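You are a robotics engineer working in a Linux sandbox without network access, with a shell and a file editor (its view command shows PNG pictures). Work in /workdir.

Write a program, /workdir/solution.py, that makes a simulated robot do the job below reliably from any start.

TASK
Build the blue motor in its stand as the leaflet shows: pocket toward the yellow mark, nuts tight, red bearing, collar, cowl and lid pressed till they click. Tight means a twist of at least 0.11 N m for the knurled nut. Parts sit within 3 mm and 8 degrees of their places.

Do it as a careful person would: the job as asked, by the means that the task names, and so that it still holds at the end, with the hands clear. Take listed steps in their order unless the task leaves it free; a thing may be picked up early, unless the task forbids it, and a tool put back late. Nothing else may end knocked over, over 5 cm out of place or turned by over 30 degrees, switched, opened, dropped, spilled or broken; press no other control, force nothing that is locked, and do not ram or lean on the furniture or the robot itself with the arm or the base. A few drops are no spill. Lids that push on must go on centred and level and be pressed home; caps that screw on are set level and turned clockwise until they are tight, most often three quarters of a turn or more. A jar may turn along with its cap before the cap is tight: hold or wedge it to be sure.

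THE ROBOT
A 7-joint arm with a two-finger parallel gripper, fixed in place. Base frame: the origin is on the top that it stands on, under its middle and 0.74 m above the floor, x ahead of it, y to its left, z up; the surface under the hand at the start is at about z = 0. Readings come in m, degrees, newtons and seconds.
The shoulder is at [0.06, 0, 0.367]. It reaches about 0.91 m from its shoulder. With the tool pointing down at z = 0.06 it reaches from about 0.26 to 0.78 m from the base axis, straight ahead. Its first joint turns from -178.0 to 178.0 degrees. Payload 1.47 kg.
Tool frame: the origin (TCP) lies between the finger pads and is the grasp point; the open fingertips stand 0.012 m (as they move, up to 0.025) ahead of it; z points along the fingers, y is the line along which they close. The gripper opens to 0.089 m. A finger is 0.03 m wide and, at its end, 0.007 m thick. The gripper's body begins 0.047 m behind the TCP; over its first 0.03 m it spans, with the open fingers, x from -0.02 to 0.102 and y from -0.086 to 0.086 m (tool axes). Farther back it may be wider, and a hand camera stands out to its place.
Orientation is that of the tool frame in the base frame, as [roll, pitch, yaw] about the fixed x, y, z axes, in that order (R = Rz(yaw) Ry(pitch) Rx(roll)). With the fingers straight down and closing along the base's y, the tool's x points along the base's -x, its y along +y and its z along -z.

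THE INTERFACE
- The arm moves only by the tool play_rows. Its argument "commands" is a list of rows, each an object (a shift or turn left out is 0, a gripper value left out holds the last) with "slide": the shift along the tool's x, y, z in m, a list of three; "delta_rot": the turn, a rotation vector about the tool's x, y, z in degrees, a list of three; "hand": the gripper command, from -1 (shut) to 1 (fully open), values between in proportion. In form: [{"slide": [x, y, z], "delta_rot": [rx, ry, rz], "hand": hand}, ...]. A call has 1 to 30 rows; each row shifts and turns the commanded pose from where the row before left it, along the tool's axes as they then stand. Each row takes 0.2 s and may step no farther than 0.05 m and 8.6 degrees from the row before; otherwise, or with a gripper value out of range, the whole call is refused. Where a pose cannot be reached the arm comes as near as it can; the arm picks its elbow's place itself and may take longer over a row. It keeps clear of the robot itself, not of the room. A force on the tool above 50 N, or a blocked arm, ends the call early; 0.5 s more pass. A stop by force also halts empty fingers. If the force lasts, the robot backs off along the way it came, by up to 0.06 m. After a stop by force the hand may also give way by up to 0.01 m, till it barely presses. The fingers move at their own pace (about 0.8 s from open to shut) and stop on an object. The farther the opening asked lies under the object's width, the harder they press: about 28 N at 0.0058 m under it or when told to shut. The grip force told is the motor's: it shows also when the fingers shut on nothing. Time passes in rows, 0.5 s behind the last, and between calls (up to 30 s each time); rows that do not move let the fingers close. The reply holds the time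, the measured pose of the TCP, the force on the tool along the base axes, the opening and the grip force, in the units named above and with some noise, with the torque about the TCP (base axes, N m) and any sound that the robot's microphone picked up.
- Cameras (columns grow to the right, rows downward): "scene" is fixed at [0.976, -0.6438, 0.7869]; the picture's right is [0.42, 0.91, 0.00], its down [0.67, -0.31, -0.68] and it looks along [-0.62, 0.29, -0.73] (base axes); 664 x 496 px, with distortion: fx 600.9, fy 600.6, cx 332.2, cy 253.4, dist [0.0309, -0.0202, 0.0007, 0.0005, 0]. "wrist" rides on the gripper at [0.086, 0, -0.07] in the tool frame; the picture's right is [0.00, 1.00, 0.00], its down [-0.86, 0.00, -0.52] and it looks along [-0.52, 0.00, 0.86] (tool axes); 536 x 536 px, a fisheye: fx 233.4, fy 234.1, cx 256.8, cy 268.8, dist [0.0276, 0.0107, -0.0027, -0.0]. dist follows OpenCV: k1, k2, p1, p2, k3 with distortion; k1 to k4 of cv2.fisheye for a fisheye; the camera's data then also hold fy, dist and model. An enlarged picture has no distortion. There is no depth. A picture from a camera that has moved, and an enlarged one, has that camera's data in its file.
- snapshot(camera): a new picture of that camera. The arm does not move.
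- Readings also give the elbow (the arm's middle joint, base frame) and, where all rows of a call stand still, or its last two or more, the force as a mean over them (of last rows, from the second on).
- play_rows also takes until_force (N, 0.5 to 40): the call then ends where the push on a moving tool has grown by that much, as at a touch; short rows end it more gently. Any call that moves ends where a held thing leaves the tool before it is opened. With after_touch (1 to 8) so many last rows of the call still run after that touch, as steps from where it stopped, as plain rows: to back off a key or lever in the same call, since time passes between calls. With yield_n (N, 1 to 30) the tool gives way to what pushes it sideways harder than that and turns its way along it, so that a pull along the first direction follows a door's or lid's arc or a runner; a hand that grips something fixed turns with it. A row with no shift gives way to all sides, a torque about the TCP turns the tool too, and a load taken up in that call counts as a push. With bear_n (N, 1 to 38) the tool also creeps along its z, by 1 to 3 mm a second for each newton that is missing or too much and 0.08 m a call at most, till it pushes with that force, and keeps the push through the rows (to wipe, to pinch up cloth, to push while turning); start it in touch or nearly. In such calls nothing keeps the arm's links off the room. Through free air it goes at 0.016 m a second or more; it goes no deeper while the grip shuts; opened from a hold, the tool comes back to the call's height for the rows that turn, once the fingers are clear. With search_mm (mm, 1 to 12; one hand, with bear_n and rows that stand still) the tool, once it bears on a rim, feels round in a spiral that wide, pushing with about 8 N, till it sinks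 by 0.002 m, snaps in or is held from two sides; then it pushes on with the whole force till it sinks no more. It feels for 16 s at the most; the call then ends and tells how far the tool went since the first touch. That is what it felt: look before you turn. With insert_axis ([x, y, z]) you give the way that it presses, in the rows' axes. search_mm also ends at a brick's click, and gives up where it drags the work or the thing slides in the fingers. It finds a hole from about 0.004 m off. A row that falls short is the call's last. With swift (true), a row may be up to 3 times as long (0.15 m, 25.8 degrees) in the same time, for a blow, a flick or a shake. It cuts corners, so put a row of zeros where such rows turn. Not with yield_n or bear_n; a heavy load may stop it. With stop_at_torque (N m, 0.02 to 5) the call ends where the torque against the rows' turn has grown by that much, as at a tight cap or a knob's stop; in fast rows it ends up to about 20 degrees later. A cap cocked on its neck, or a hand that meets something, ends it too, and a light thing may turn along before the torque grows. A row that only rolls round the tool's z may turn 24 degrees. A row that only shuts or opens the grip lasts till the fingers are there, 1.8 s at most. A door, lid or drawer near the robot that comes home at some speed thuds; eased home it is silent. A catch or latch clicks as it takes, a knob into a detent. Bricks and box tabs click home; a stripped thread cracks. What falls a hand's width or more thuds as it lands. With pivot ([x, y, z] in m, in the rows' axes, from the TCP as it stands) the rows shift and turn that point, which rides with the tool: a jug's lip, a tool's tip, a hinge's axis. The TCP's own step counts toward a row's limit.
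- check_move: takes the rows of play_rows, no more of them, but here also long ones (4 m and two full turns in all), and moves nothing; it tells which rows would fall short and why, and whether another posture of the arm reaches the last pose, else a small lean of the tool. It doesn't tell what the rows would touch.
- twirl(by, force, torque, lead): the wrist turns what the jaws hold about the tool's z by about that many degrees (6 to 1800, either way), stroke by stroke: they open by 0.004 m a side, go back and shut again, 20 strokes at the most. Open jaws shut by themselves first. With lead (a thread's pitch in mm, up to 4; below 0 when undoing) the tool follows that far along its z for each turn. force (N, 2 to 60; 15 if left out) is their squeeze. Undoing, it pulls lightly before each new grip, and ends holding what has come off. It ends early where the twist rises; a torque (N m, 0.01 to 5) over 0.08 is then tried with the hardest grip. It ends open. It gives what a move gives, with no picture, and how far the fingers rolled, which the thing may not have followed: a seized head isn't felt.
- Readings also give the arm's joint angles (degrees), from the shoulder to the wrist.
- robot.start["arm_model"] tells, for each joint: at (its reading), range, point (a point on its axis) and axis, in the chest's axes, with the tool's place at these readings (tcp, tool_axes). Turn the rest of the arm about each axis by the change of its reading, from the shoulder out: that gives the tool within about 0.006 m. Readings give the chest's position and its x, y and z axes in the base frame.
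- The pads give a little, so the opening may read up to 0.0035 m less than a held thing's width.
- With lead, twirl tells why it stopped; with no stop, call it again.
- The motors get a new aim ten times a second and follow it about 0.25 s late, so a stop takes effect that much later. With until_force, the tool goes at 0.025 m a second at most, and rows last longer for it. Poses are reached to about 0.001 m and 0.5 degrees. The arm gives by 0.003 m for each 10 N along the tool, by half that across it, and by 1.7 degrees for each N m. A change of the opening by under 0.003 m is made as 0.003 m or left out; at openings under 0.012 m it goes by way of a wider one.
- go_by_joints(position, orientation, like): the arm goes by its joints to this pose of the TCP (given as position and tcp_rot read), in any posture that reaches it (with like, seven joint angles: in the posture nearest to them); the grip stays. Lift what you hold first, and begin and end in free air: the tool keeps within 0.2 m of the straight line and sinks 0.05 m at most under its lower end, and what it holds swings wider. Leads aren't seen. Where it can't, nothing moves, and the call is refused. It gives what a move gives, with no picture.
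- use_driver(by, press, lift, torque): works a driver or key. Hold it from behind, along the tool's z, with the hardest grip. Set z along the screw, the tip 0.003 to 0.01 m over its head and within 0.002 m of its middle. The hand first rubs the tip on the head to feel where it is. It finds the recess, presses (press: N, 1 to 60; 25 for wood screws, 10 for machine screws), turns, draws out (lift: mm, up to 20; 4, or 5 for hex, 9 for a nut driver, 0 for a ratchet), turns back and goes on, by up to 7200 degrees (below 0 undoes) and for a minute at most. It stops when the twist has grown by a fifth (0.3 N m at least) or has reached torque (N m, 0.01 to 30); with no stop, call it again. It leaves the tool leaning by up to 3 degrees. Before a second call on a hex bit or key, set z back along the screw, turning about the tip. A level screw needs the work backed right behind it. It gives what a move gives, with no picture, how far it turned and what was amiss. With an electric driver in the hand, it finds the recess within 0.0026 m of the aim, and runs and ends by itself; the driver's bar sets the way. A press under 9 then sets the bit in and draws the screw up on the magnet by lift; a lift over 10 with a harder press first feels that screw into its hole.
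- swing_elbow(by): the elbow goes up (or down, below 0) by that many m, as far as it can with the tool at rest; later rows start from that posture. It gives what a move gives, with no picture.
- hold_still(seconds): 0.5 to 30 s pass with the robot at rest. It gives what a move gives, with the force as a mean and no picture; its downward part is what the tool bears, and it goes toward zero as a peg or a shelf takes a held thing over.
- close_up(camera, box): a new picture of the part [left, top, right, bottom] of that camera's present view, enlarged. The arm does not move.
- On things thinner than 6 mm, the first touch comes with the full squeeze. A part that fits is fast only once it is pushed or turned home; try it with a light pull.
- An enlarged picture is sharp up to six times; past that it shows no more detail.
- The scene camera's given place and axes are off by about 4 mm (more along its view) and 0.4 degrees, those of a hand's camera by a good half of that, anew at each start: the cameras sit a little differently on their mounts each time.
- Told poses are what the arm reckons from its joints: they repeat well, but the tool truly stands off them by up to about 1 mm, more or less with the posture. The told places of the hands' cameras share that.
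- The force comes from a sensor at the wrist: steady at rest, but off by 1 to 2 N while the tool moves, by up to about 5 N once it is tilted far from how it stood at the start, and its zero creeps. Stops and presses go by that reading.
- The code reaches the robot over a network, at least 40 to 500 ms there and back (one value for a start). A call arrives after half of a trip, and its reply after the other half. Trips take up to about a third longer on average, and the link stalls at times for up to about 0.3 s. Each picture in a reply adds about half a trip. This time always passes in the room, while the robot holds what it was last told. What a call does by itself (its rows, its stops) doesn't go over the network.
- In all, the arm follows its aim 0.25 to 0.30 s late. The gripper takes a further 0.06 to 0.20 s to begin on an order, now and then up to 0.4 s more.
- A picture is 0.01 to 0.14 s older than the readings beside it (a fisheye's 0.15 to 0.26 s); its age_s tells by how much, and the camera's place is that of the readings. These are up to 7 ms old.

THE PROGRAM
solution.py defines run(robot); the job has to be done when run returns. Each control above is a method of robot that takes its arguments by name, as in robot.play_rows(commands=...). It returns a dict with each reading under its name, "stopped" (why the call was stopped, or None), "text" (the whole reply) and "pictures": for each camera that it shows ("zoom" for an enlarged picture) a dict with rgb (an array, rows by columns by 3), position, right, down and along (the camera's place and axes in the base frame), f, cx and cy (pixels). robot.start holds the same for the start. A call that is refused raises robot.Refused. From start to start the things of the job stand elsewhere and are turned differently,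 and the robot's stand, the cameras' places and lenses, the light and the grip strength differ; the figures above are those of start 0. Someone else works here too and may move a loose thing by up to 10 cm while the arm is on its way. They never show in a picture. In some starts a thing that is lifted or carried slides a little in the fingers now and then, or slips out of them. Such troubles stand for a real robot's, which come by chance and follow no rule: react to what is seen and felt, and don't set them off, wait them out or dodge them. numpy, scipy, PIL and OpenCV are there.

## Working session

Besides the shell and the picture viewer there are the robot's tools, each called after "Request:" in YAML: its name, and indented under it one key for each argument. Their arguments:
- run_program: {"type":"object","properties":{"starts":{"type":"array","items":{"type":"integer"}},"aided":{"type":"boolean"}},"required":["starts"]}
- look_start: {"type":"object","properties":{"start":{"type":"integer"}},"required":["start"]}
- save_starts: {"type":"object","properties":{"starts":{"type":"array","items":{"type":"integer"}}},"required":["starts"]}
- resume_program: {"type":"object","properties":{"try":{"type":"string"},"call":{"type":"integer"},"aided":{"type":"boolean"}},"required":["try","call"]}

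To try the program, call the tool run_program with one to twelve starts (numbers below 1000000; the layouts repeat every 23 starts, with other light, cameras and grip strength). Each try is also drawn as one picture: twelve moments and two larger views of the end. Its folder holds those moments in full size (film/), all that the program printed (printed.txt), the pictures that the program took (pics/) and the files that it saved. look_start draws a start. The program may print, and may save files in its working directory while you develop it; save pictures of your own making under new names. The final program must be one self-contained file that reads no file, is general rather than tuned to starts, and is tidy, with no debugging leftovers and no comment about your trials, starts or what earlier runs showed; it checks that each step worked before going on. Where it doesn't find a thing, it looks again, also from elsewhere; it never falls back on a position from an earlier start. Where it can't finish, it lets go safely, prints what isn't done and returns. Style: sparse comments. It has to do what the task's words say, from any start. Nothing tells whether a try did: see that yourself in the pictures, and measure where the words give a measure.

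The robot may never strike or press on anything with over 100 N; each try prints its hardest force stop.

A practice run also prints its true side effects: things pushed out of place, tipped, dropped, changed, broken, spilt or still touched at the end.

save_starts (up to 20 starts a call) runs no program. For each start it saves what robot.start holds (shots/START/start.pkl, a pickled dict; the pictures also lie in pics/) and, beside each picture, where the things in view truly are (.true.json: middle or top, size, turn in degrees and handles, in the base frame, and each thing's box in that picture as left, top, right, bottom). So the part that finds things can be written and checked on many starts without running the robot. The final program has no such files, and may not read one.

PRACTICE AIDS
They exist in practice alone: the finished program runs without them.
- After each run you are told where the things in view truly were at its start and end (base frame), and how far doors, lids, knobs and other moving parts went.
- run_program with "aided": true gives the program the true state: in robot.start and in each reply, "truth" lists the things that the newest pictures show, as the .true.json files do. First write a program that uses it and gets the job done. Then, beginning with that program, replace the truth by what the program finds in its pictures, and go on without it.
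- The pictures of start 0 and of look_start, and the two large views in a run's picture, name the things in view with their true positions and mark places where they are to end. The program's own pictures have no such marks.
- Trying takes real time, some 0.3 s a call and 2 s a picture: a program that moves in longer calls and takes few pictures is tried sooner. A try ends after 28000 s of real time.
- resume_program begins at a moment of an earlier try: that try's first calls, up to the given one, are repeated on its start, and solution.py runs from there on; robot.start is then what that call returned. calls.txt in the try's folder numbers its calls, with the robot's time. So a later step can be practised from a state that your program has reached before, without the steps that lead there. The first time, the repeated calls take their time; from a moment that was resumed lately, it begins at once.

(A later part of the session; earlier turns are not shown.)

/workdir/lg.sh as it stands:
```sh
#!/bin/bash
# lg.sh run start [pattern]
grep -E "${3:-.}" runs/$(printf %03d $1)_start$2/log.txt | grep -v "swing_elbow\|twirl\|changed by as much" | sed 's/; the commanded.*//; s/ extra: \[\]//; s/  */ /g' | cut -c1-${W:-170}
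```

Request:
run_program:
  starts: [55,200,201,202,203,204,205,206,207,208,209,210]
  aided: true

```text
start 55: the program ran to its end; ended at 1814 s after 860 calls; force stops 0; side effects: none; picture: runs/044_start55/film.png
truly, at the start (base frame, m): drive end shield middle [0.209, -0.246, 0.04], turned 144.0 degrees; blue motor stator middle [0.38, -0.263, 0.025], turned -180.0 degrees; cage rotor middle [0.471, -0.282, 0.064], turned 0.0 degrees; bearing spacer middle [0.637, -0.255, 0.004], turned -103.0 degrees; green sealed bearing middle [0.456, -0.209, 0.004], turned 103.0 degrees; fan end shield middle [0.766, -0.27, 0.009], turned 53.0 degrees; cooling fan middle [0.825, -0.042, 0.006], turned 162.0 degrees; little yellow capacitor middle [0.311, -0.146, 0.022], turned 3.0 degrees; red sealed bearing middle [0.49, 0.025, 0.004], turned -6.0 degrees; knurled nut middle [0.347, 0.06, 0.007], turned 54.0 degrees; knurled nut middle [0.495, -0.214, 0.007], turned 86.0 degrees; knurled nut middle [0.398, -0.106, 0.007], turned -119.0 degrees; knurled nut middle [0.606, -0.308, 0.007], turned 160.0 degrees; fan collar middle [0.548, -0.28, 0.004], turned -3.0 degrees; blue fan cowl middle [0.631, -0.183, 0.018], turned 176.0 degrees; pocket lid middle [0.399, 0.003, 0.009], turned 43.0 degrees
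truly, at the end (base frame, m): drive end shield middle [0.5, -0.125, 0.08], turned 180.0 degrees; blue motor stator middle [0.5, -0.141, 0.074], turned -2.0 degrees; fan end shield middle [0.5, -0.124, 0.105], turned 89.0 degrees; cooling fan middle [0.5, -0.124, 0.121], turned 163.0 degrees; knurled nut middle [0.526, -0.151, 0.114], turned 13.0 degrees; knurled nut middle [0.527, -0.098, 0.114], turned 63.0 degrees; knurled nut middle [0.473, -0.151, 0.114], turned -91.0 degrees; knurled nut middle [0.474, -0.098, 0.114], turned 165.0 degrees; blue fan cowl middle [0.5, -0.124, 0.125], turned -166.0 degrees; pocket lid middle [0.499, -0.174, 0.092], turned -48.0 degrees; rotor rest middle [0.66, -0.065, 0.024], turned 0.0 degrees; leaflet middle [0.519, 0.194, 0.133], turned -1.0 degrees
built 16 calls 860 real 1254 cpu 84

start 200: the program ran to its end; ended at 1919 s after 784 calls; force stops 0; side effects: none; picture: runs/044_start200/film.png
truly, at the start (base frame, m): drive end shield middle [0.272, -0.028, 0.04], turned -84.0 degrees; blue motor stator middle [0.118, -0.222, 0.025], turned -173.0 degrees; cage rotor middle [0.592, 0.019, 0.064], turned -143.0 degrees; bearing spacer middle [0.376, -0.14, 0.004], turned -94.0 degrees; green sealed bearing middle [0.509, 0.035, 0.004], turned 16.0 degrees; fan end shield middle [0.584, -0.224, 0.009], turned -65.0 degrees; cooling fan middle [0.385, -0.014, 0.006], turned 167.0 degrees; little yellow capacitor middle [0.527, -0.063, 0.022], turned 73.0 degrees; red sealed bearing middle [0.322, -0.177, 0.004], turned 131.0 degrees; knurled nut middle [0.299, -0.228, 0.007], turned -62.0 degrees; knurled nut middle [0.324, -0.284, 0.007], turned -35.0 degrees; knurled nut middle [0.479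, -0.252, 0.007], turned -70.0 degrees; knurled nut middle [0.658, -0.179, 0.007], turned 84.0 degrees; fan collar middle [0.375, -0.196, 0.004], turned 49.0 degrees; blue fan cowl middle [0.7, -0.253, 0.018], turned -134.0 degrees; pocket lid middle [0.202, -0.189, 0.009], turned 86.0 degrees
truly, at the end (base frame, m): drive end shield middle [0.451, -0.126, 0.08], turned -90.0 degrees; blue motor stator middle [0.451, -0.142, 0.074], turned 0.0 degrees; fan end shield middle [0.451, -0.125, 0.105], turned -1.0 degrees; cooling fan middle [0.45, -0.125, 0.121], turned 117.0 degrees; knurled nut middle [0.424, -0.152, 0.114], turned -32.0 degrees; knurled nut middle [0.424, -0.099, 0.114], turned -19.0 degrees; knurled nut middle [0.477, -0.099, 0.114], turned -87.0 degrees; knurled nut middle [0.477, -0.152, 0.114], turned 73.0 degrees; blue fan cowl middle [0.451, -0.125, 0.125], turned -113.0 degrees; pocket lid middle [0.451, -0.175, 0.092], turned 50.0 degrees; rotor rest middle [0.61, -0.065, 0.024], turned 0.0 degrees; leaflet middle [0.525, 0.197, 0.133], turned -9.0 degrees
built 16 calls 784 real 1277 cpu 75

start 201: the program ran to its end; ended at 1971 s after 864 calls; force stops 0; side effects: none; picture: runs/044_start201/film.png
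truly, at the start (base frame, m): drive end shield middle [0.29, 0.065, 0.04], turned -32.0 degrees; blue motor stator middle [0.29, 0.204, 0.025], turned 124.0 degrees; cage rotor middle [0.45, 0.343, 0.064], turned -3.0 degrees; bearing spacer middle [0.196, 0.428, 0.004], turned -107.0 degrees; green sealed bearing middle [0.291, 0.468, 0.004], turned 88.0 degrees; fan end shield middle [0.505, 0.58, 0.009], turned 7.0 degrees; cooling fan middle [0.686, 0.522, 0.006], turned -75.0 degrees; little yellow capacitor middle [0.117, 0.245, 0.022], turned 126.0 degrees; red sealed bearing middle [0.197, 0.253, 0.004], turned -92.0 degrees; knurled nut middle [0.27, 0.418, 0.007], turned 73.0 degrees; knurled nut middle [0.456, 0.258, 0.007], turned 27.0 degrees; knurled nut middle [0.487, 0.411, 0.007], turned -6.0 degrees; knurled nut middle [0.472, 0.498, 0.007], turned -171.0 degrees; fan collar middle [0.337, 0.152, 0.004], turned -54.0 degrees; blue fan cowl middle [0.605, 0.482, 0.018], turned -23.0 degrees; pocket lid middle [0.116, 0.4, 0.009], turned 78.0 degrees
truly, at the end (base frame, m): drive end shield middle [0.301, 0.336, 0.08], turned 45.0 degrees; blue motor stator middle [0.312, 0.325, 0.074], turned 45.0 degrees; fan end shield middle [0.301, 0.337, 0.105], turned -46.0 degrees; cooling fan middle [0.3, 0.337, 0.121], turned -67.0 degrees; knurled nut middle [0.301, 0.374, 0.114], turned 7.0 degrees; knurled nut middle [0.3, 0.299, 0.114], turned 19.0 degrees; knurled nut middle [0.263, 0.337, 0.114], turned -40.0 degrees; knurled nut middle [0.338, 0.336, 0.114], turned 144.0 degrees; blue fan cowl middle [0.301, 0.337, 0.125], turned -19.0 degrees; pocket lid middle [0.335, 0.302, 0.093], turned -50.0 degrees; rotor rest middle [0.371, 0.491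, 0.024], turned 45.0 degrees; leaflet middle [-0.006, 0.509, 0.133], turned 43.0 degrees
built 16 calls 864 real 1322 cpu 60

start 202: the program ran to its end; ended at 2253 s after 857 calls; force stops 0; side effects: none; picture: runs/044_start202/film.png
truly, at the start (base frame, m): drive end shield middle [0.108, 0.374, 0.04], turned 129.0 degrees; blue motor stator middle [0.23, 0.276, 0.025], turned -126.0 degrees; cage rotor middle [0.273, 0.48, 0.064], turned 137.0 degrees; bearing spacer middle [0.223, 0.514, 0.004], turned -27.0 degrees; green sealed bearing middle [0.044, 0.422, 0.004], turned 61.0 degrees; fan end shield middle [0.341, 0.726, 0.009], turned -9.0 degrees; cooling fan middle [0.567, 0.469, 0.006], turned -163.0 degrees; little yellow capacitor middle [0.222, 0.186, 0.022], turned 38.0 degrees; red sealed bearing middle [0.034, 0.246, 0.004], turned 15.0 degrees; knurled nut middle [0.123, 0.453, 0.007], turned -51.0 degrees; knurled nut middle [0.258, 0.658, 0.007], turned -53.0 degrees; knurled nut middle [0.339, 0.501, 0.007], turned -160.0 degrees; knurled nut middle [0.382, 0.439, 0.007], turned 157.0 degrees; fan collar middle [0.429, 0.603, 0.004], turned 15.0 degrees; blue fan cowl middle [0.461, 0.484, 0.018], turned 145.0 degrees; pocket lid middle [0.334, 0.363, 0.009], turned 82.0 degrees
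truly, at the end (base frame, m): drive end shield middle [0.23, 0.407, 0.08], turned 136.0 degrees; blue motor stator middle [0.242, 0.396, 0.074], turned 48.0 degrees; fan end shield middle [0.23, 0.407, 0.105], turned -43.0 degrees; cooling fan middle [0.23, 0.407, 0.121], turned -152.0 degrees; knurled nut middle [0.229, 0.444, 0.114], turned -132.0 degrees; knurled nut middle [0.267, 0.407, 0.114], turned -109.0 degrees; knurled nut middle [0.23, 0.369, 0.114], turned 118.0 degrees; knurled nut middle [0.192, 0.406, 0.114], turned 116.0 degrees; fan collar middle [0.23, 0.407, 0.131], turned 2.0 degrees; blue fan cowl middle [0.23, 0.407, 0.125], turned 144.0 degrees; pocket lid middle [0.266, 0.374, 0.092], turned -136.0 degrees; rotor rest middle [0.301, 0.562, 0.024], turned 45.0 degrees
built 16 calls 857 real 1388 cpu 53

start 203: the program ran to its end; ended at 1981 s after 847 calls; force stops 0; side effects: none; picture: runs/044_start203/film.png
truly, at the start (base frame, m): drive end shield middle [0.484, 0.125, 0.04], turned 119.0 degrees; blue motor stator middle [0.369, 0.22, 0.025], turned -130.0 degrees; cage rotor middle [0.643, 0.571, 0.064], turned 169.0 degrees; bearing spacer middle [0.409, 0.349, 0.004], turned -150.0 degrees; green sealed bearing middle [0.62, 0.405, 0.004], turned -30.0 degrees; fan end shield middle [0.609, 0.24, 0.009], turned -117.0 degrees; cooling fan middle [0.464, 0.518, 0.006], turned -23.0 degrees; little yellow capacitor middle [0.395, 0.452, 0.022], turned 100.0 degrees; red sealed bearing middle [0.377, 0.401, 0.004], turned -106.0 degrees; knurled nut middle [0.44, 0.254, 0.007], turned 146.0 degrees; knurled nut middle [0.731, 0.277, 0.007], turned -77.0 degrees; knurled nut middle [0.385, 0.298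, 0.007], turned 36.0 degrees; knurled nut middle [0.685, 0.26, 0.007], turned 69.0 degrees; fan collar middle [0.672, 0.392, 0.004], turned 60.0 degrees; blue fan cowl middle [0.712, 0.522, 0.018], turned -19.0 degrees; pocket lid middle [0.368, 0.083, 0.009], turned -45.0 degrees
truly, at the end (base frame, m): drive end shield middle [0.513, 0.336, 0.08], turned 135.0 degrees; blue motor stator middle [0.524, 0.325, 0.074], turned 45.0 degrees; fan end shield middle [0.513, 0.337, 0.105], turned -46.0 degrees; cooling fan middle [0.513, 0.337, 0.121], turned -32.0 degrees; knurled nut middle [0.475, 0.337, 0.114], turned 118.0 degrees; knurled nut middle [0.55, 0.336, 0.114], turned -84.0 degrees; knurled nut middle [0.513, 0.374, 0.114], turned -15.0 degrees; knurled nut middle [0.513, 0.299, 0.114], turned 66.0 degrees; blue fan cowl middle [0.513, 0.337, 0.125], turned -13.0 degrees; pocket lid middle [0.547, 0.302, 0.092], turned -105.0 degrees; rotor rest middle [0.583, 0.491, 0.024], turned 45.0 degrees; leaflet middle [0.222, 0.484, 0.133], turned 46.0 degrees
built 16 calls 847 real 1308 cpu 47

start 204: the program ran to its end; ended at 1775 s after 833 calls; force stops 0; side effects: none; picture: runs/044_start204/film.png
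truly, at the start (base frame, m): drive end shield middle [0.503, -0.128, 0.04], turned 0.0 degrees; blue motor stator middle [0.203, -0.038, 0.025], turned -1.0 degrees; cage rotor middle [0.832, -0.088, 0.064], turned 157.0 degrees; bearing spacer middle [0.574, -0.161, 0.004], turned 64.0 degrees; green sealed bearing middle [0.852, -0.196, 0.004], turned -65.0 degrees; fan end shield middle [0.727, -0.152, 0.009], turned -14.0 degrees; cooling fan middle [0.837, 0.026, 0.006], turned 2.0 degrees; little yellow capacitor middle [0.354, 0.166, 0.022], turned -44.0 degrees; red sealed bearing middle [0.459, 0.174, 0.004], turned 139.0 degrees; knurled nut middle [0.389, 0.023, 0.007], turned 113.0 degrees; knurled nut middle [0.587, -0.219, 0.007], turned -50.0 degrees; knurled nut middle [0.311, 0.022, 0.007], turned -156.0 degrees; knurled nut middle [0.76, -0.031, 0.007], turned -134.0 degrees; fan collar middle [0.395, -0.204, 0.004], turned -15.0 degrees; blue fan cowl middle [0.674, -0.064, 0.018], turned 174.0 degrees; pocket lid middle [0.407, -0.134, 0.009], turned -21.0 degrees
truly, at the end (base frame, m): drive end shield middle [0.501, -0.025, 0.08], turned 0.0 degrees; blue motor stator middle [0.501, -0.042, 0.074], turned 0.0 degrees; fan end shield middle [0.501, -0.025, 0.105], turned 1.0 degrees; cooling fan middle [0.5, -0.025, 0.121], turned 1.0 degrees; knurled nut middle [0.527, 0.001, 0.114], turned 50.0 degrees; knurled nut middle [0.474, 0.001, 0.114], turned -56.0 degrees; knurled nut middle [0.474, -0.052, 0.114], turned -176.0 degrees; knurled nut middle [0.527, -0.052, 0.114], turned -151.0 degrees; blue fan cowl middle [0.501, -0.025, 0.125], turned 179.0 degrees; pocket lid middle [0.501, -0.074, 0.092], turned -90.0 degrees; rotor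 rest middle [0.66, 0.035, 0.024], turned 0.0 degrees; leaflet middle [0.446, 0.316, 0.133], turned -1.0 degrees
built 16 calls 833 real 1158 cpu 46

start 205: the program ran to its end; ended at 1727 s after 770 calls; force stops 0; side effects: none; picture: runs/044_start205/film.png
truly, at the start (base frame, m): drive end shield middle [0.178, -0.358, 0.04], turned 34.0 degrees; blue motor stator middle [0.29, -0.278, 0.025], turned -35.0 degrees; cage rotor middle [0.46, -0.305, 0.064], turned -29.0 degrees; bearing spacer middle [0.422, -0.395, 0.004], turned -177.0 degrees; green sealed bearing middle [0.258, -0.519, 0.004], turned -6.0 degrees; fan end shield middle [0.398, -0.534, 0.009], turned 65.0 degrees; cooling fan middle [0.586, -0.519, 0.006], turned 23.0 degrees; little yellow capacitor middle [0.256, -0.175, 0.022], turned 50.0 degrees; red sealed bearing middle [0.169, -0.228, 0.004], turned -88.0 degrees; knurled nut middle [0.337, -0.495, 0.007], turned -29.0 degrees; knurled nut middle [0.221, -0.248, 0.007], turned -169.0 degrees; knurled nut middle [0.226, -0.433, 0.007], turned 80.0 degrees; knurled nut middle [0.048, -0.327, 0.007], turned 79.0 degrees; fan collar middle [0.511, -0.363, 0.004], turned 111.0 degrees; blue fan cowl middle [0.541, -0.604, 0.018], turned -40.0 degrees; pocket lid middle [0.358, -0.185, 0.009], turned 104.0 degrees
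truly, at the end (base frame, m): drive end shield middle [0.336, -0.371, 0.08], turned 45.0 degrees; blue motor stator middle [0.325, -0.383, 0.074], turned -45.0 degrees; fan end shield middle [0.337, -0.372, 0.105], turned 45.0 degrees; cooling fan middle [0.337, -0.371, 0.121], turned 23.0 degrees; knurled nut middle [0.374, -0.371, 0.114], turned -53.0 degrees; knurled nut middle [0.336, -0.334, 0.114], turned 171.0 degrees; knurled nut middle [0.299, -0.372, 0.114], turned 126.0 degrees; knurled nut middle [0.337, -0.409, 0.114], turned 107.0 degrees; blue fan cowl middle [0.337, -0.372, 0.125], turned -33.0 degrees; pocket lid middle [0.302, -0.406, 0.092], turned 1.0 degrees; rotor rest middle [0.492, -0.442, 0.024], turned -45.0 degrees; leaflet middle [0.601, -0.169, 0.133], turned -50.0 degrees
built 16 calls 770 real 1188 cpu 44

start 206: the program ran to its end; ended at 1854 s after 871 calls; force stops 0; side effects: none; picture: runs/044_start206/film.png
truly, at the start (base frame, m): drive end shield middle [0.338, 0.093, 0.04], turned 102.0 degrees; blue motor stator middle [0.161, 0.292, 0.025], turned -119.0 degrees; cage rotor middle [0.593, 0.484, 0.064], turned -50.0 degrees; bearing spacer middle [0.381, 0.449, 0.004], turned -28.0 degrees; green sealed bearing middle [0.31, 0.426, 0.004], turned 146.0 degrees; fan end shield middle [0.522, 0.35, 0.009], turned 42.0 degrees; cooling fan middle [0.56, 0.562, 0.006], turned 137.0 degrees; little yellow capacitor middle [0.259, 0.322, 0.022], turned -133.0 degrees; red sealed bearing middle [0.191, 0.105, 0.004], turned -72.0 degrees; knurled nut middle [0.59, 0.38, 0.007], turned -32.0 degrees; knurled nut middle [0.3, 0.234, 0.007], turned -19.0 degrees; knurled nut middle [0.53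, 0.462, 0.007], turned -130.0 degrees; knurled nut middle [0.419, 0.394, 0.007], turned 3.0 degrees; fan collar middle [0.482, 0.574, 0.004], turned 139.0 degrees; blue fan cowl middle [0.708, 0.458, 0.018], turned -161.0 degrees; pocket lid middle [0.202, 0.194, 0.009], turned -89.0 degrees
truly, at the end (base frame, m): drive end shield middle [0.371, 0.336, 0.08], turned 135.0 degrees; blue motor stator middle [0.383, 0.325, 0.074], turned 43.0 degrees; fan end shield middle [0.371, 0.337, 0.105], turned 45.0 degrees; cooling fan middle [0.371, 0.337, 0.121], turned 133.0 degrees; knurled nut middle [0.409, 0.336, 0.114], turned -48.0 degrees; knurled nut middle [0.372, 0.374, 0.114], turned -65.0 degrees; knurled nut middle [0.334, 0.336, 0.114], turned -165.0 degrees; knurled nut middle [0.371, 0.299, 0.114], turned -15.0 degrees; blue fan cowl middle [0.371, 0.337, 0.125], turned -150.0 degrees; pocket lid middle [0.405, 0.301, 0.092], turned -158.0 degrees; rotor rest middle [0.442, 0.491, 0.024], turned 45.0 degrees; leaflet middle [0.186, 0.583, 0.133], turned 46.0 degrees
! Slipped fan [206.9 -36.4  25.6]
built 16 calls 871 real 1289 cpu 69

start 207: the program ran to its end; ended at 1826 s after 771 calls; force stops 1, the hardest at 50 N; side effects: none; picture: runs/044_start207/film.png
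truly, at the start (base frame, m): drive end shield middle [0.232, -0.139, 0.04], turned 130.0 degrees; blue motor stator middle [0.117, -0.186, 0.025], turned -27.0 degrees; cage rotor middle [0.388, -0.349, 0.064], turned -56.0 degrees; bearing spacer middle [0.622, -0.367, 0.004], turned -162.0 degrees; green sealed bearing middle [0.708, -0.28, 0.004], turned 99.0 degrees; fan end shield middle [0.7, -0.354, 0.009], turned -89.0 degrees; cooling fan middle [0.468, -0.056, 0.006], turned -32.0 degrees; little yellow capacitor middle [0.503, -0.25, 0.022], turned 134.0 degrees; red sealed bearing middle [0.46, -0.371, 0.004], turned -106.0 degrees; knurled nut middle [0.487, -0.313, 0.007], turned -172.0 degrees; knurled nut middle [0.277, -0.411, 0.007], turned 16.0 degrees; knurled nut middle [0.532, -0.424, 0.007], turned -74.0 degrees; knurled nut middle [0.141, -0.415, 0.007], turned -118.0 degrees; fan collar middle [0.323, -0.165, 0.004], turned 43.0 degrees; blue fan cowl middle [0.571, -0.299, 0.018], turned -66.0 degrees; pocket lid middle [0.285, -0.31, 0.009], turned 15.0 degrees
truly, at the end (base frame, m): drive end shield middle [0.4, -0.225, 0.08], turned 90.0 degrees; blue motor stator middle [0.4, -0.242, 0.074], turned -1.0 degrees; fan end shield middle [0.401, -0.225, 0.105], turned -91.0 degrees; cooling fan middle [0.4, -0.225, 0.121], turned -25.0 degrees; knurled nut middle [0.427, -0.199, 0.114], turned 170.0 degrees; knurled nut middle [0.374, -0.252, 0.114], turned 61.0 degrees; knurled nut middle [0.374, -0.199, 0.114], turned -68.0 degrees; knurled nut middle [0.427, -0.252, 0.114], turned -64.0 degrees; blue fan cowl middle [0.401, -0.225, 0.125], turned -36.0 degrees; pocket lid middle [0.4, -0.274, 0.092], turned -21.0 degrees;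 rotor rest middle [0.56, -0.165, 0.024], turned 0.0 degrees; leaflet middle [0.363, 0.099, 0.133], turned -3.0 degrees
! Blocked None None
built 16 calls 771 real 1221 cpu 53

start 208: the program ran to its end; ended at 1904 s after 780 calls; force stops 0; side effects: none; picture: runs/044_start208/film.png
truly, at the start (base frame, m): drive end shield middle [0.248, 0.329, 0.04], turned -115.0 degrees; blue motor stator middle [0.382, -0.002, 0.025], turned -70.0 degrees; cage rotor middle [0.535, 0.299, 0.064], turned -135.0 degrees; bearing spacer middle [0.415, 0.51, 0.004], turned 18.0 degrees; green sealed bearing middle [0.586, 0.249, 0.004], turned 111.0 degrees; fan end shield middle [0.674, 0.287, 0.009], turned 154.0 degrees; cooling fan middle [0.639, 0.411, 0.006], turned 28.0 degrees; little yellow capacitor middle [0.299, 0.231, 0.022], turned -153.0 degrees; red sealed bearing middle [0.474, 0.079, 0.004], turned 107.0 degrees; knurled nut middle [0.399, 0.182, 0.007], turned -144.0 degrees; knurled nut middle [0.419, 0.132, 0.007], turned 115.0 degrees; knurled nut middle [0.553, 0.148, 0.007], turned 109.0 degrees; knurled nut middle [0.596, 0.374, 0.007], turned -155.0 degrees; fan collar middle [0.489, 0.197, 0.004], turned 4.0 degrees; blue fan cowl middle [0.749, 0.368, 0.018], turned 97.0 degrees; pocket lid middle [0.421, 0.394, 0.009], turned 56.0 degrees
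truly, at the end (base frame, m): drive end shield middle [0.442, 0.266, 0.08], turned -135.0 degrees; blue motor stator middle [0.454, 0.254, 0.074], turned 45.0 degrees; fan end shield middle [0.442, 0.267, 0.105], turned 135.0 degrees; cooling fan middle [0.442, 0.266, 0.121], turned 38.0 degrees; knurled nut middle [0.405, 0.266, 0.114], turned -144.0 degrees; knurled nut middle [0.442, 0.303, 0.114], turned 104.0 degrees; knurled nut middle [0.442, 0.228, 0.114], turned 124.0 degrees; knurled nut middle [0.48, 0.266, 0.114], turned -172.0 degrees; blue fan cowl middle [0.442, 0.267, 0.125], turned 115.0 degrees; pocket lid middle [0.477, 0.231, 0.092], turned -35.0 degrees; rotor rest middle [0.513, 0.421, 0.024], turned 45.0 degrees; leaflet middle [0.191, 0.492, 0.133], turned 45.0 degrees
built 16 calls 780 real 1191 cpu 47

start 209: the program ran to its end; ended at 2332 s after 902 calls; force stops 0; side effects: none; picture: runs/044_start209/film.png
truly, at the start (base frame, m): drive end shield middle [0.271, -0.004, 0.04], turned -160.0 degrees; blue motor stator middle [0.427, 0.263, 0.025], turned -92.0 degrees; cage rotor middle [0.541, -0.052, 0.064], turned 136.0 degrees; bearing spacer middle [0.552, 0.05, 0.004], turned -159.0 degrees; green sealed bearing middle [0.795, 0.095, 0.004], turned 133.0 degrees; fan end shield middle [0.875, 0.134, 0.009], turned -105.0 degrees; cooling fan middle [0.809, -0.026, 0.006], turned 105.0 degrees; little yellow capacitor middle [0.429, 0.144, 0.022], turned 42.0 degrees; red sealed bearing middle [0.624, 0.238, 0.004], turned 63.0 degrees; knurled nut middle [0.272, 0.204, 0.007], turned -53.0 degrees; knurled nut middle [0.35, -0.049, 0.007], turned 79.0 degrees; knurled nut middle [0.712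, -0.06, 0.007], turned -102.0 degrees; knurled nut middle [0.461, 0.024, 0.007], turned 55.0 degrees; fan collar middle [0.789, 0.051, 0.004], turned 69.0 degrees; blue fan cowl middle [0.655, 0.021, 0.018], turned 153.0 degrees; pocket lid middle [0.292, 0.137, 0.009], turned -21.0 degrees
truly, at the end (base frame, m): drive end shield middle [0.551, 0.125, 0.08], turned -90.0 degrees; blue motor stator middle [0.551, 0.109, 0.074], turned 0.0 degrees; fan end shield middle [0.551, 0.126, 0.105], turned -90.0 degrees; cooling fan middle [0.551, 0.126, 0.121], turned 108.0 degrees; knurled nut middle [0.524, 0.152, 0.114], turned -128.0 degrees; knurled nut middle [0.524, 0.099, 0.114], turned 79.0 degrees; knurled nut middle [0.577, 0.152, 0.114], turned -142.0 degrees; knurled nut middle [0.577, 0.099, 0.114], turned 37.0 degrees; blue fan cowl middle [0.551, 0.126, 0.125], turned 151.0 degrees; pocket lid middle [0.551, 0.076, 0.092], turned -142.0 degrees; rotor rest middle [0.71, 0.185, 0.024], turned 0.0 degrees; leaflet middle [0.546, 0.433, 0.133], turned -7.0 degrees
! Slipped collar [ 49.2 -17.8 144.5]
built 16 calls 902 real 1428 cpu 89

start 210: the program ran to its end; ended at 2335 s after 1079 calls; force stops 0; side effects: none; picture: runs/044_start210/film.png
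truly, at the start (base frame, m): drive end shield middle [-0.007, -0.348, 0.04], turned -79.0 degrees; blue motor stator middle [0.091, -0.186, 0.025], turned 123.0 degrees; cage rotor middle [0.373, -0.364, 0.064], turned -163.0 degrees; bearing spacer middle [0.209, -0.302, 0.004], turned 49.0 degrees; green sealed bearing middle [0.228, -0.342, 0.004], turned 50.0 degrees; fan end shield middle [0.209, -0.636, 0.009], turned -132.0 degrees; cooling fan middle [0.237, -0.543, 0.006], turned 37.0 degrees; little yellow capacitor middle [0.167, -0.233, 0.022], turned 4.0 degrees; red sealed bearing middle [0.135, -0.556, 0.004], turned 114.0 degrees; knurled nut middle [0.019, -0.527, 0.007], turned -86.0 degrees; knurled nut middle [0.103, -0.514, 0.007], turned -41.0 degrees; knurled nut middle [0.452, -0.7, 0.007], turned 25.0 degrees; knurled nut middle [0.104, -0.596, 0.007], turned -151.0 degrees; fan collar middle [0.268, -0.323, 0.004], turned 144.0 degrees; blue fan cowl middle [0.408, -0.595, 0.018], turned 55.0 degrees; pocket lid middle [0.244, -0.255, 0.009], turned 65.0 degrees
truly, at the end (base frame, m): drive end shield middle [0.159, -0.406, 0.08], turned -45.0 degrees; blue motor stator middle [0.147, -0.418, 0.074], turned -47.0 degrees; fan end shield middle [0.16, -0.407, 0.105], turned -135.0 degrees; cooling fan middle [0.159, -0.407, 0.121], turned 66.0 degrees; knurled nut middle [0.122, -0.406, 0.114], turned -61.0 degrees; knurled nut middle [0.197, -0.407, 0.114], turned -46.0 degrees; knurled nut middle [0.159, -0.444, 0.114], turned 12.0 degrees; knurled nut middle [0.159, -0.369, 0.114], turned -142.0 degrees; blue fan cowl middle [0.16, -0.407, 0.125], turned 70.0 degrees; pocket lid middle [0.123, -0.44, 0.092], turned -16.0 degrees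; rotor rest middle [0.315, -0.477, 0.024], turned -45.0 degrees; leaflet middle [0.392, -0.14, 0.133], turned -45.0 degrees
built 16 calls 1079 real 1531 cpu 108
```

```bash
cd /workdir; W=260 ./lg.sh 44 207 | grep -B6 -A6 "TROUBLE"; echo; ./lg.sh 44 209 | grep -A10 "TROUBLE"; echo; W=110 ./lg.sh 44 210 "sweep|MISS|FAIL|set_down|lift" | awk '{print $1,$2,$3,$4}' | tr '\n' ';' | cut -c1-2500
```

```text
[153] bear 4 yield_n tips [ 0.7 -0.4 53.3] w 0.0 [-0.93, 0.86, 2.88]
[154] bear 15 yield_n tips [ 0.7 -0.4 53.2] w 0.0 [-3.59, 3.29, 14.38]
[155] bear 20 yield_n tips [ 0.7 -0.5 53.1] w 0.0 [-5.41, 4.55, 19.78]
[156] * play_rows {'bear_n': 25, 'yield_n': 8} mean force: [-6.82, 4.72, 24.53] | heard: snap
[156] bear 25 yield_n tips [ 0.5 -0.5 52.2] w 0.0 [-6.82, 4.72, 24.53]
[157] * play_rows {} stops so far: 1, the hardest at 50 N | stopped in row 2: the force on the tool passed its limit at 50 N (the readings are from after the stop)
[157] TROUBLE Blocked('the arm was stopped: stopped in row 2: the force on the tool passed its limit at 50 N (the readings are from after the stop)
[157] after None
[164] bear 4 yield_n tips [ 1.1 -0.5 52.2] w 0.0 [-0.94, 0.77, 2.49]
[168] locate red bearing [ 0.4 -0.5 44. ] yaw -0.1 q 1.00 TRUE [ 0.1 -0.9 48. ] z[0.044, 0.052] tilt0 yaw-63.0
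[168] DONE red bearing t 241 shaft 
[173] measure stator [-275.8 54. 0. ] 0.62 TRUE [-283. 38.8 25. ] z[0.0, 0.05] tilt0 yaw-27.0
[182] lift stator [-275.8 53.8 0. ] cost 2.8 tilt -15 roll 0 w 61.9 [15.4 0. 55.3] 

[708] TROUBLE Slipped('a part slipped out of the fingers') collar [ 49.2 -17.8 144.5]
[717] sweep [ 49.2 -17.8 0. ]
[717] after TRUE [ 66. -23.5 10. ] z[0.006, 0.014] tilt0 yaw59.0
[722] measure collar [ 65.6 -23.3 6. ] 1.00 TRUE [ 66. -23.5 10. ] z[0.006, 0.014] tilt0 yaw59.0
[734] lift collar [ 65.6 -23.3 6. ] cost 9.3 tilt -15 roll -10 w 14.7 [ 9.3 -0. 27.2] 
[739] set_down [120.3 -29.6 0. ]
[744] measure collar [120.2 -29.7 0. ] 1.00 TRUE [120. -30.6 4. ] z[0.0, 0.008] tilt0 yaw58.0
[753] lift collar [120.2 -29.7 0. ] cost 0.0 tilt 0 roll 0 w 14.7 [-0.4 0. 26.2] 
[755] in hand colla d [ 0.1 0. -0. ] q 0.89 [120.2 -29.4 0. ] w 14.7 TRUE [120. -29.6 4. ] z[0.0, 0.008] tilt0 yaw58.0
[758] in hand colla d [-0.4 0.1 0. ] q 0.86 [ 1. 0.6 152.8] w 14.7 TRUE [ 1.1 0.6 157. ] z[0.153, 0.161] tilt0 yaw49.0
[763] bear 5 yield_n foot [ 2. 0.7 128. ] w 14.7 [-1.54, -0.31, 3.16]

[39] sweep [-260. 0.;[51] sweep [20. 0.;[60] sweep [300. -0.;[75] lift green bearing;[80] set_down [-120.1 59.5;[97] lift drive end;[133] lift red bearing;[180] lift stator [-207.4;[185] set_down [-195.5 0.8;[203] lift stator [-195.6;[247] lift rotor [120.7;[258] set_down [-118.8 -16.8;[263] measure MISS rotor;[270] sweep [-118.8 -16.8;[277] sweep [ 20.;[284] sweep [-260. -120.;[292] sweep [ 20.;[299] sweep [-260. 100.;[306] sweep [ 300.;[313] sweep [300. 100.;[320] sweep [-120. 0.;[327] sweep [-380. -0.;[334] sweep [160. 0.;[341] sweep [400. 0.;[346] measure MISS rotor;[353] sweep [134.1 -66.5;[360] sweep [ 20.;[367] sweep [ 300.;[374] sweep [ 20.;[381] sweep [300. 100.;[388] sweep [-260. -120.;[395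] sweep [-260. 100.;[402] sweep [160. 0.;[409] sweep [-120. 0.;[416] sweep [400. 0.;[423] sweep [-380. -0.;[430] sweep [134.1 -66.5;[437] sweep [ 20.;[444] sweep [ 300.;[451] sweep [ 20.;[458] sweep [300. 100.;[465] sweep [-260. -120.;[479] lift rotor [-172.6;[484] set_down [-210. -104.8;[498] lift rotor [-210.8;[503] set_down [-150.2 -134.5;[519] lift rotor [-150.;[549] lift spacer [-38.2;[575] lift green bearing;[602] lift fan end;[638] lift knurled nut;[689] lift knurled nut;[756] lift knurled nut;[810] lift knurled nut;[815] set_down [254.4 -15.7;[831] lift knurled nut;[892] lift fan [151.7;[925] lift collar [;[965] lift cowl [308.8;[1018] lift capacitor [-117.3;[1049] lift lid [-47.8;
```

```bash
cd /workdir && ls && wc -l src/*.py && cat src/a_head.py src/d_arm.py
```

```text
base.py
dev.py
ed.py
exp1.py
exp2.py
exp3.py
exp4.py
exp5.py
exp6.py
exp7.py
exp8.py
exp9.py
gather.py
ih.py
kin0.py
layouts.pkl
lg.sh
mk.sh
mkx.py
mont.py
pics
pics.py
rec.py
rect.py
runs
shots
solution.py
src
src_019
src_024
src_037
src_044
start0
t1.py
t10.py
t11.py
t12.py
t13.py
t14.py
t15.py
t16.py
t17.py
t18.py
t19.py
t2.py
t20.py
t21.py
t22.py
t23.py
t24.py
t25.py
t26.py
t27.py
t28.py
t29.py
t3.py
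t30.py
t31.py
t32.py
t33.py
t4.py
t5.py
t6.py
t7.py
t8.py
t9.py
trace.py
truth.py
v
   62 src/a_head.py
  105 src/b_view.py
   87 src/c_edges.py
  159 src/d_arm.py
  141 src/e_parts.py
   92 src/f_eye.py
  146 src/g_grasp.py
  109 src/h_find.py
  380 src/i_bench.py
  269 src/j_job.py
 1550 total
"""Builds the capacitor motor of the leaflet in its stand.

Lengths are in metres and angles in degrees, except in the part drawings, which are in millimetres.
"""
import re
from contextlib import suppress
from dataclasses import dataclass, field, replace
from functools import cache
from itertools import product

import cv2
import numpy as np
from scipy.optimize import least_squares
from scipy.spatial.transform import Rotation

MM = 0.001
UP = np.array([0.0, 0.0, 1.0])


class Trouble(Exception):
    pass


class Blocked(Trouble):
    pass


class Slipped(Trouble):
    pass


def turn(axis, degrees):
    c, s = np.cos(np.radians(degrees)), np.sin(np.radians(degrees))
    i, j = {"x": (1, 2), "y": (2, 0), "z": (0, 1)}[axis]
    m = np.eye(3)
    m[i, i] = m[j, j] = c
    m[i, j], m[j, i] = -s, s
    return m


def wrap(degrees, period=360.0):
    return (degrees + period / 2) % period - period / 2


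def ramp(x, low, high):
    return np.clip((x - low) / (high - low), 0, 1)


def toward(degrees):
    return np.array([np.cos(np.radians(degrees)), np.sin(np.radians(degrees)), 0.0])


def bearing(v):
    return float(np.degrees(np.arctan2(v[1], v[0])))


def at_height(p, z):
    return np.array([p[0], p[1], z], float)


def apart(a, b):
    return float(np.hypot(a[0] - b[0], a[1] - b[1]))
SHOULDER = np.array([0.06, 0.0, 0.367])
JAW_SPAN = 0.0888
FLIP = np.diag([1.0, -1.0, -1.0])


def azimuth(p):
    return bearing(np.asarray(p)[:2] - SHOULDER[:2])


def tip_reach(opening):
    """How far the fingertips stand ahead of the TCP: they swing on 55 mm links."""
    return np.sqrt(0.055 ** 2 - (opening / 2 - 0.009) ** 2) - 0.030


@dataclass
class Pose:
    """The TCP at p, the camera's side toward heading, the fingers tilted toward heading."""
    p: np.ndarray
    heading: float
    tilt: float = 0.0

    @staticmethod
    def of(p, axes):
        return Pose(p, bearing(axes[:, 1]) + 90, np.degrees(np.arctan2(axes[2, 0], -axes[2, 2])))

    @property
    def axes(self):
        return turn("z", self.heading) @ FLIP @ turn("y", self.tilt)

    @property
    def roll(self):
        """About the angle of the last joint."""
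        return wrap(self.heading - azimuth(self.p))

    def shifted(self, by):
        return Pose(self.p + by, self.heading, self.tilt)

    def at(self, z):
        return Pose(at_height(self.p, z), self.heading, self.tilt)

    def way_to(self, goal, step=0.04):
        """Poses on the way to goal; long ways bend round the base, and the last joint never passes its end."""
        length = np.linalg.norm(goal.p - self.p)
        swing = azimuth(goal.p) - azimuth(self.p)
        spin = swing + goal.roll - self.roll
        n = int(max(length * 1.1 / step, np.hypot(spin, goal.tilt - self.tilt) / 8)) + 1
        poses = []
        for t in np.arange(1, n + 1) / n:
            p = self.p + t * (goal.p - self.p)
            if abs(swing) > 15:
                r = (1 - t) * apart(self.p, SHOULDER) + t * apart(goal.p, SHOULDER)
                p = at_height(SHOULDER + r * toward(azimuth(self.p) + t * swing), p[2])
            poses.append(Pose(p, self.heading + t * spin, self.tilt + t * (goal.tilt - self.tilt)))
        return poses


class Arm:
    def __init__(self, robot):
        self.robot = robot
        self.clicked = False
        self.holding = 0.0
        self.note(robot.start, lost_aim=True)

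    def note(self, reply, lost_aim=False):
        self.reply = reply
        self.p = np.array(reply["position"])
        self.axes = Rotation.from_euler("xyz", reply["tcp_rot"], degrees=True).as_matrix()
        self.opening = reply["grip_width"]
        self.clicked |= bool(re.search("heard:.*(snap|click)", reply["text"]))
        self.stopped = reply["stopped"] or "out of reach" * ("out of reach" in reply["text"])
        if lost_aim or self.stopped:
            self.aim = (self.p, self.axes)
        if self.holding and ("left the tool" in self.stopped or self.opening < self.holding - 0.004):
            raise Slipped("a part slipped out of the fingers")
        return reply

    @property
    def pose(self):
        return Pose.of(self.p, self.axes)

    def rows(self, poses, most_turn=8.5):
        (p, axes), rows = self.aim, []
        for pose in poses:
            twist = Rotation.from_matrix(axes.T @ pose.axes).as_rotvec(degrees=True)
            n = int(np.linalg.norm(twist) / most_turn) + 1
            for _ in range(n):
                rows.append({"slide": (axes.T @ (pose.p - p) / n).tolist(), "delta_rot": (twist / n).tolist()})
                axes = axes @ Rotation.from_rotvec(twist / n, degrees=True).as_matrix()
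            p, axes = pose.p, pose.axes
        return rows

    def follow(self, poses, **options):
        rows = self.rows(poses)
        self.aim = (poses[-1].p, poses[-1].axes)
        for first in range(0, len(rows), 30):
            self.note(self.robot.play_rows(commands=rows[first:first + 30], **options))
            if "left the tool" in self.stopped:  # the empty fingers have let go of what they touched
                return self.follow(poses[np.argmin([np.linalg.norm(pose.p - self.p) for pose in poses]):], **options)
            if self.stopped:
                return False
        return True

    def way(self, goals, step):
        poses = [Pose.of(*self.aim)]
        for goal in goals:
            poses += poses[-1].way_to(goal, step)
        return poses[1:]

    def move(self, *goals, step=0.04, **options):
        return self.follow(self.way(goals, step), **options)

    def can_reach(self, *goals):
        poses = self.way(goals, 0.04)
        return "would fall short" not in self.robot.check_move(commands=self.rows(poses[::-1 - len(poses) // 30][::-1], 90))

    @property
    def tips(self):
        return self.p + tip_reach(self.opening) * self.axes[:, 2]

    def settle(self):
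        """In free air the reading tells where the robot's own aim lies, to within its steps."""
        p, axes = self.aim
        twist = Rotation.from_matrix(axes.T @ self.axes).as_rotvec()
        shift = self.p - p
        self.aim = (p + shift * (1.0 if np.linalg.norm(shift) > 1.2 * MM else 0.3),
                    axes @ Rotation.from_rotvec(twist * (1.0 if np.linalg.norm(twist) > 0.012 else 0.3)).as_matrix())

    def rest(self, seconds=0.5):
        return self.note(self.robot.hold_still(seconds=seconds))

    def elbow_out(self):
        return float(np.cross(toward(azimuth(self.p)), np.array(self.reply["elbow"]) - SHOULDER)[2])

    def raise_elbow(self):
        if abs(self.elbow_out()) > 0.05:
            self.note(self.robot.swing_elbow(by=0.2), lost_aim=True)

    def go_by_joints(self, goal):
        """To goal, in the posture that has the elbow up."""
        orientation = Rotation.from_matrix(goal.axes).as_euler("xyz", degrees=True)
        like = [azimuth(goal.p), 0, 0, 120, 0, 60, -goal.roll]
        self.note(self.robot.go_by_joints(position=goal.p.tolist(), orientation=orientation.tolist(), like=like), lost_aim=True)

    def grip(self, opening):
        return self.note(self.robot.play_rows(commands=[{"hand": float(np.clip(2 * opening / JAW_SPAN - 1, -1, 1))}]))

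    def bear(self, force, seconds, **options):
        """Pushes straight down with that force."""
        rows = [{"slide": [0, 0, 0]}] * round(seconds / 0.2)
        return self.note(self.robot.play_rows(commands=rows, bear_n=force, **options), lost_aim=True)

    def twirl(self, **options):
        return self.note(self.robot.twirl(**options), lost_aim=True)

    def unwind(self):
        """Turns the last joint back to its middle."""
        pose, by = self.pose, self.reply["joint angles"][6]
        n = int(abs(by) / 8) + 1
        return self.follow([Pose(pose.p, pose.heading + by * (k + 1) / n) for k in range(n)])
```

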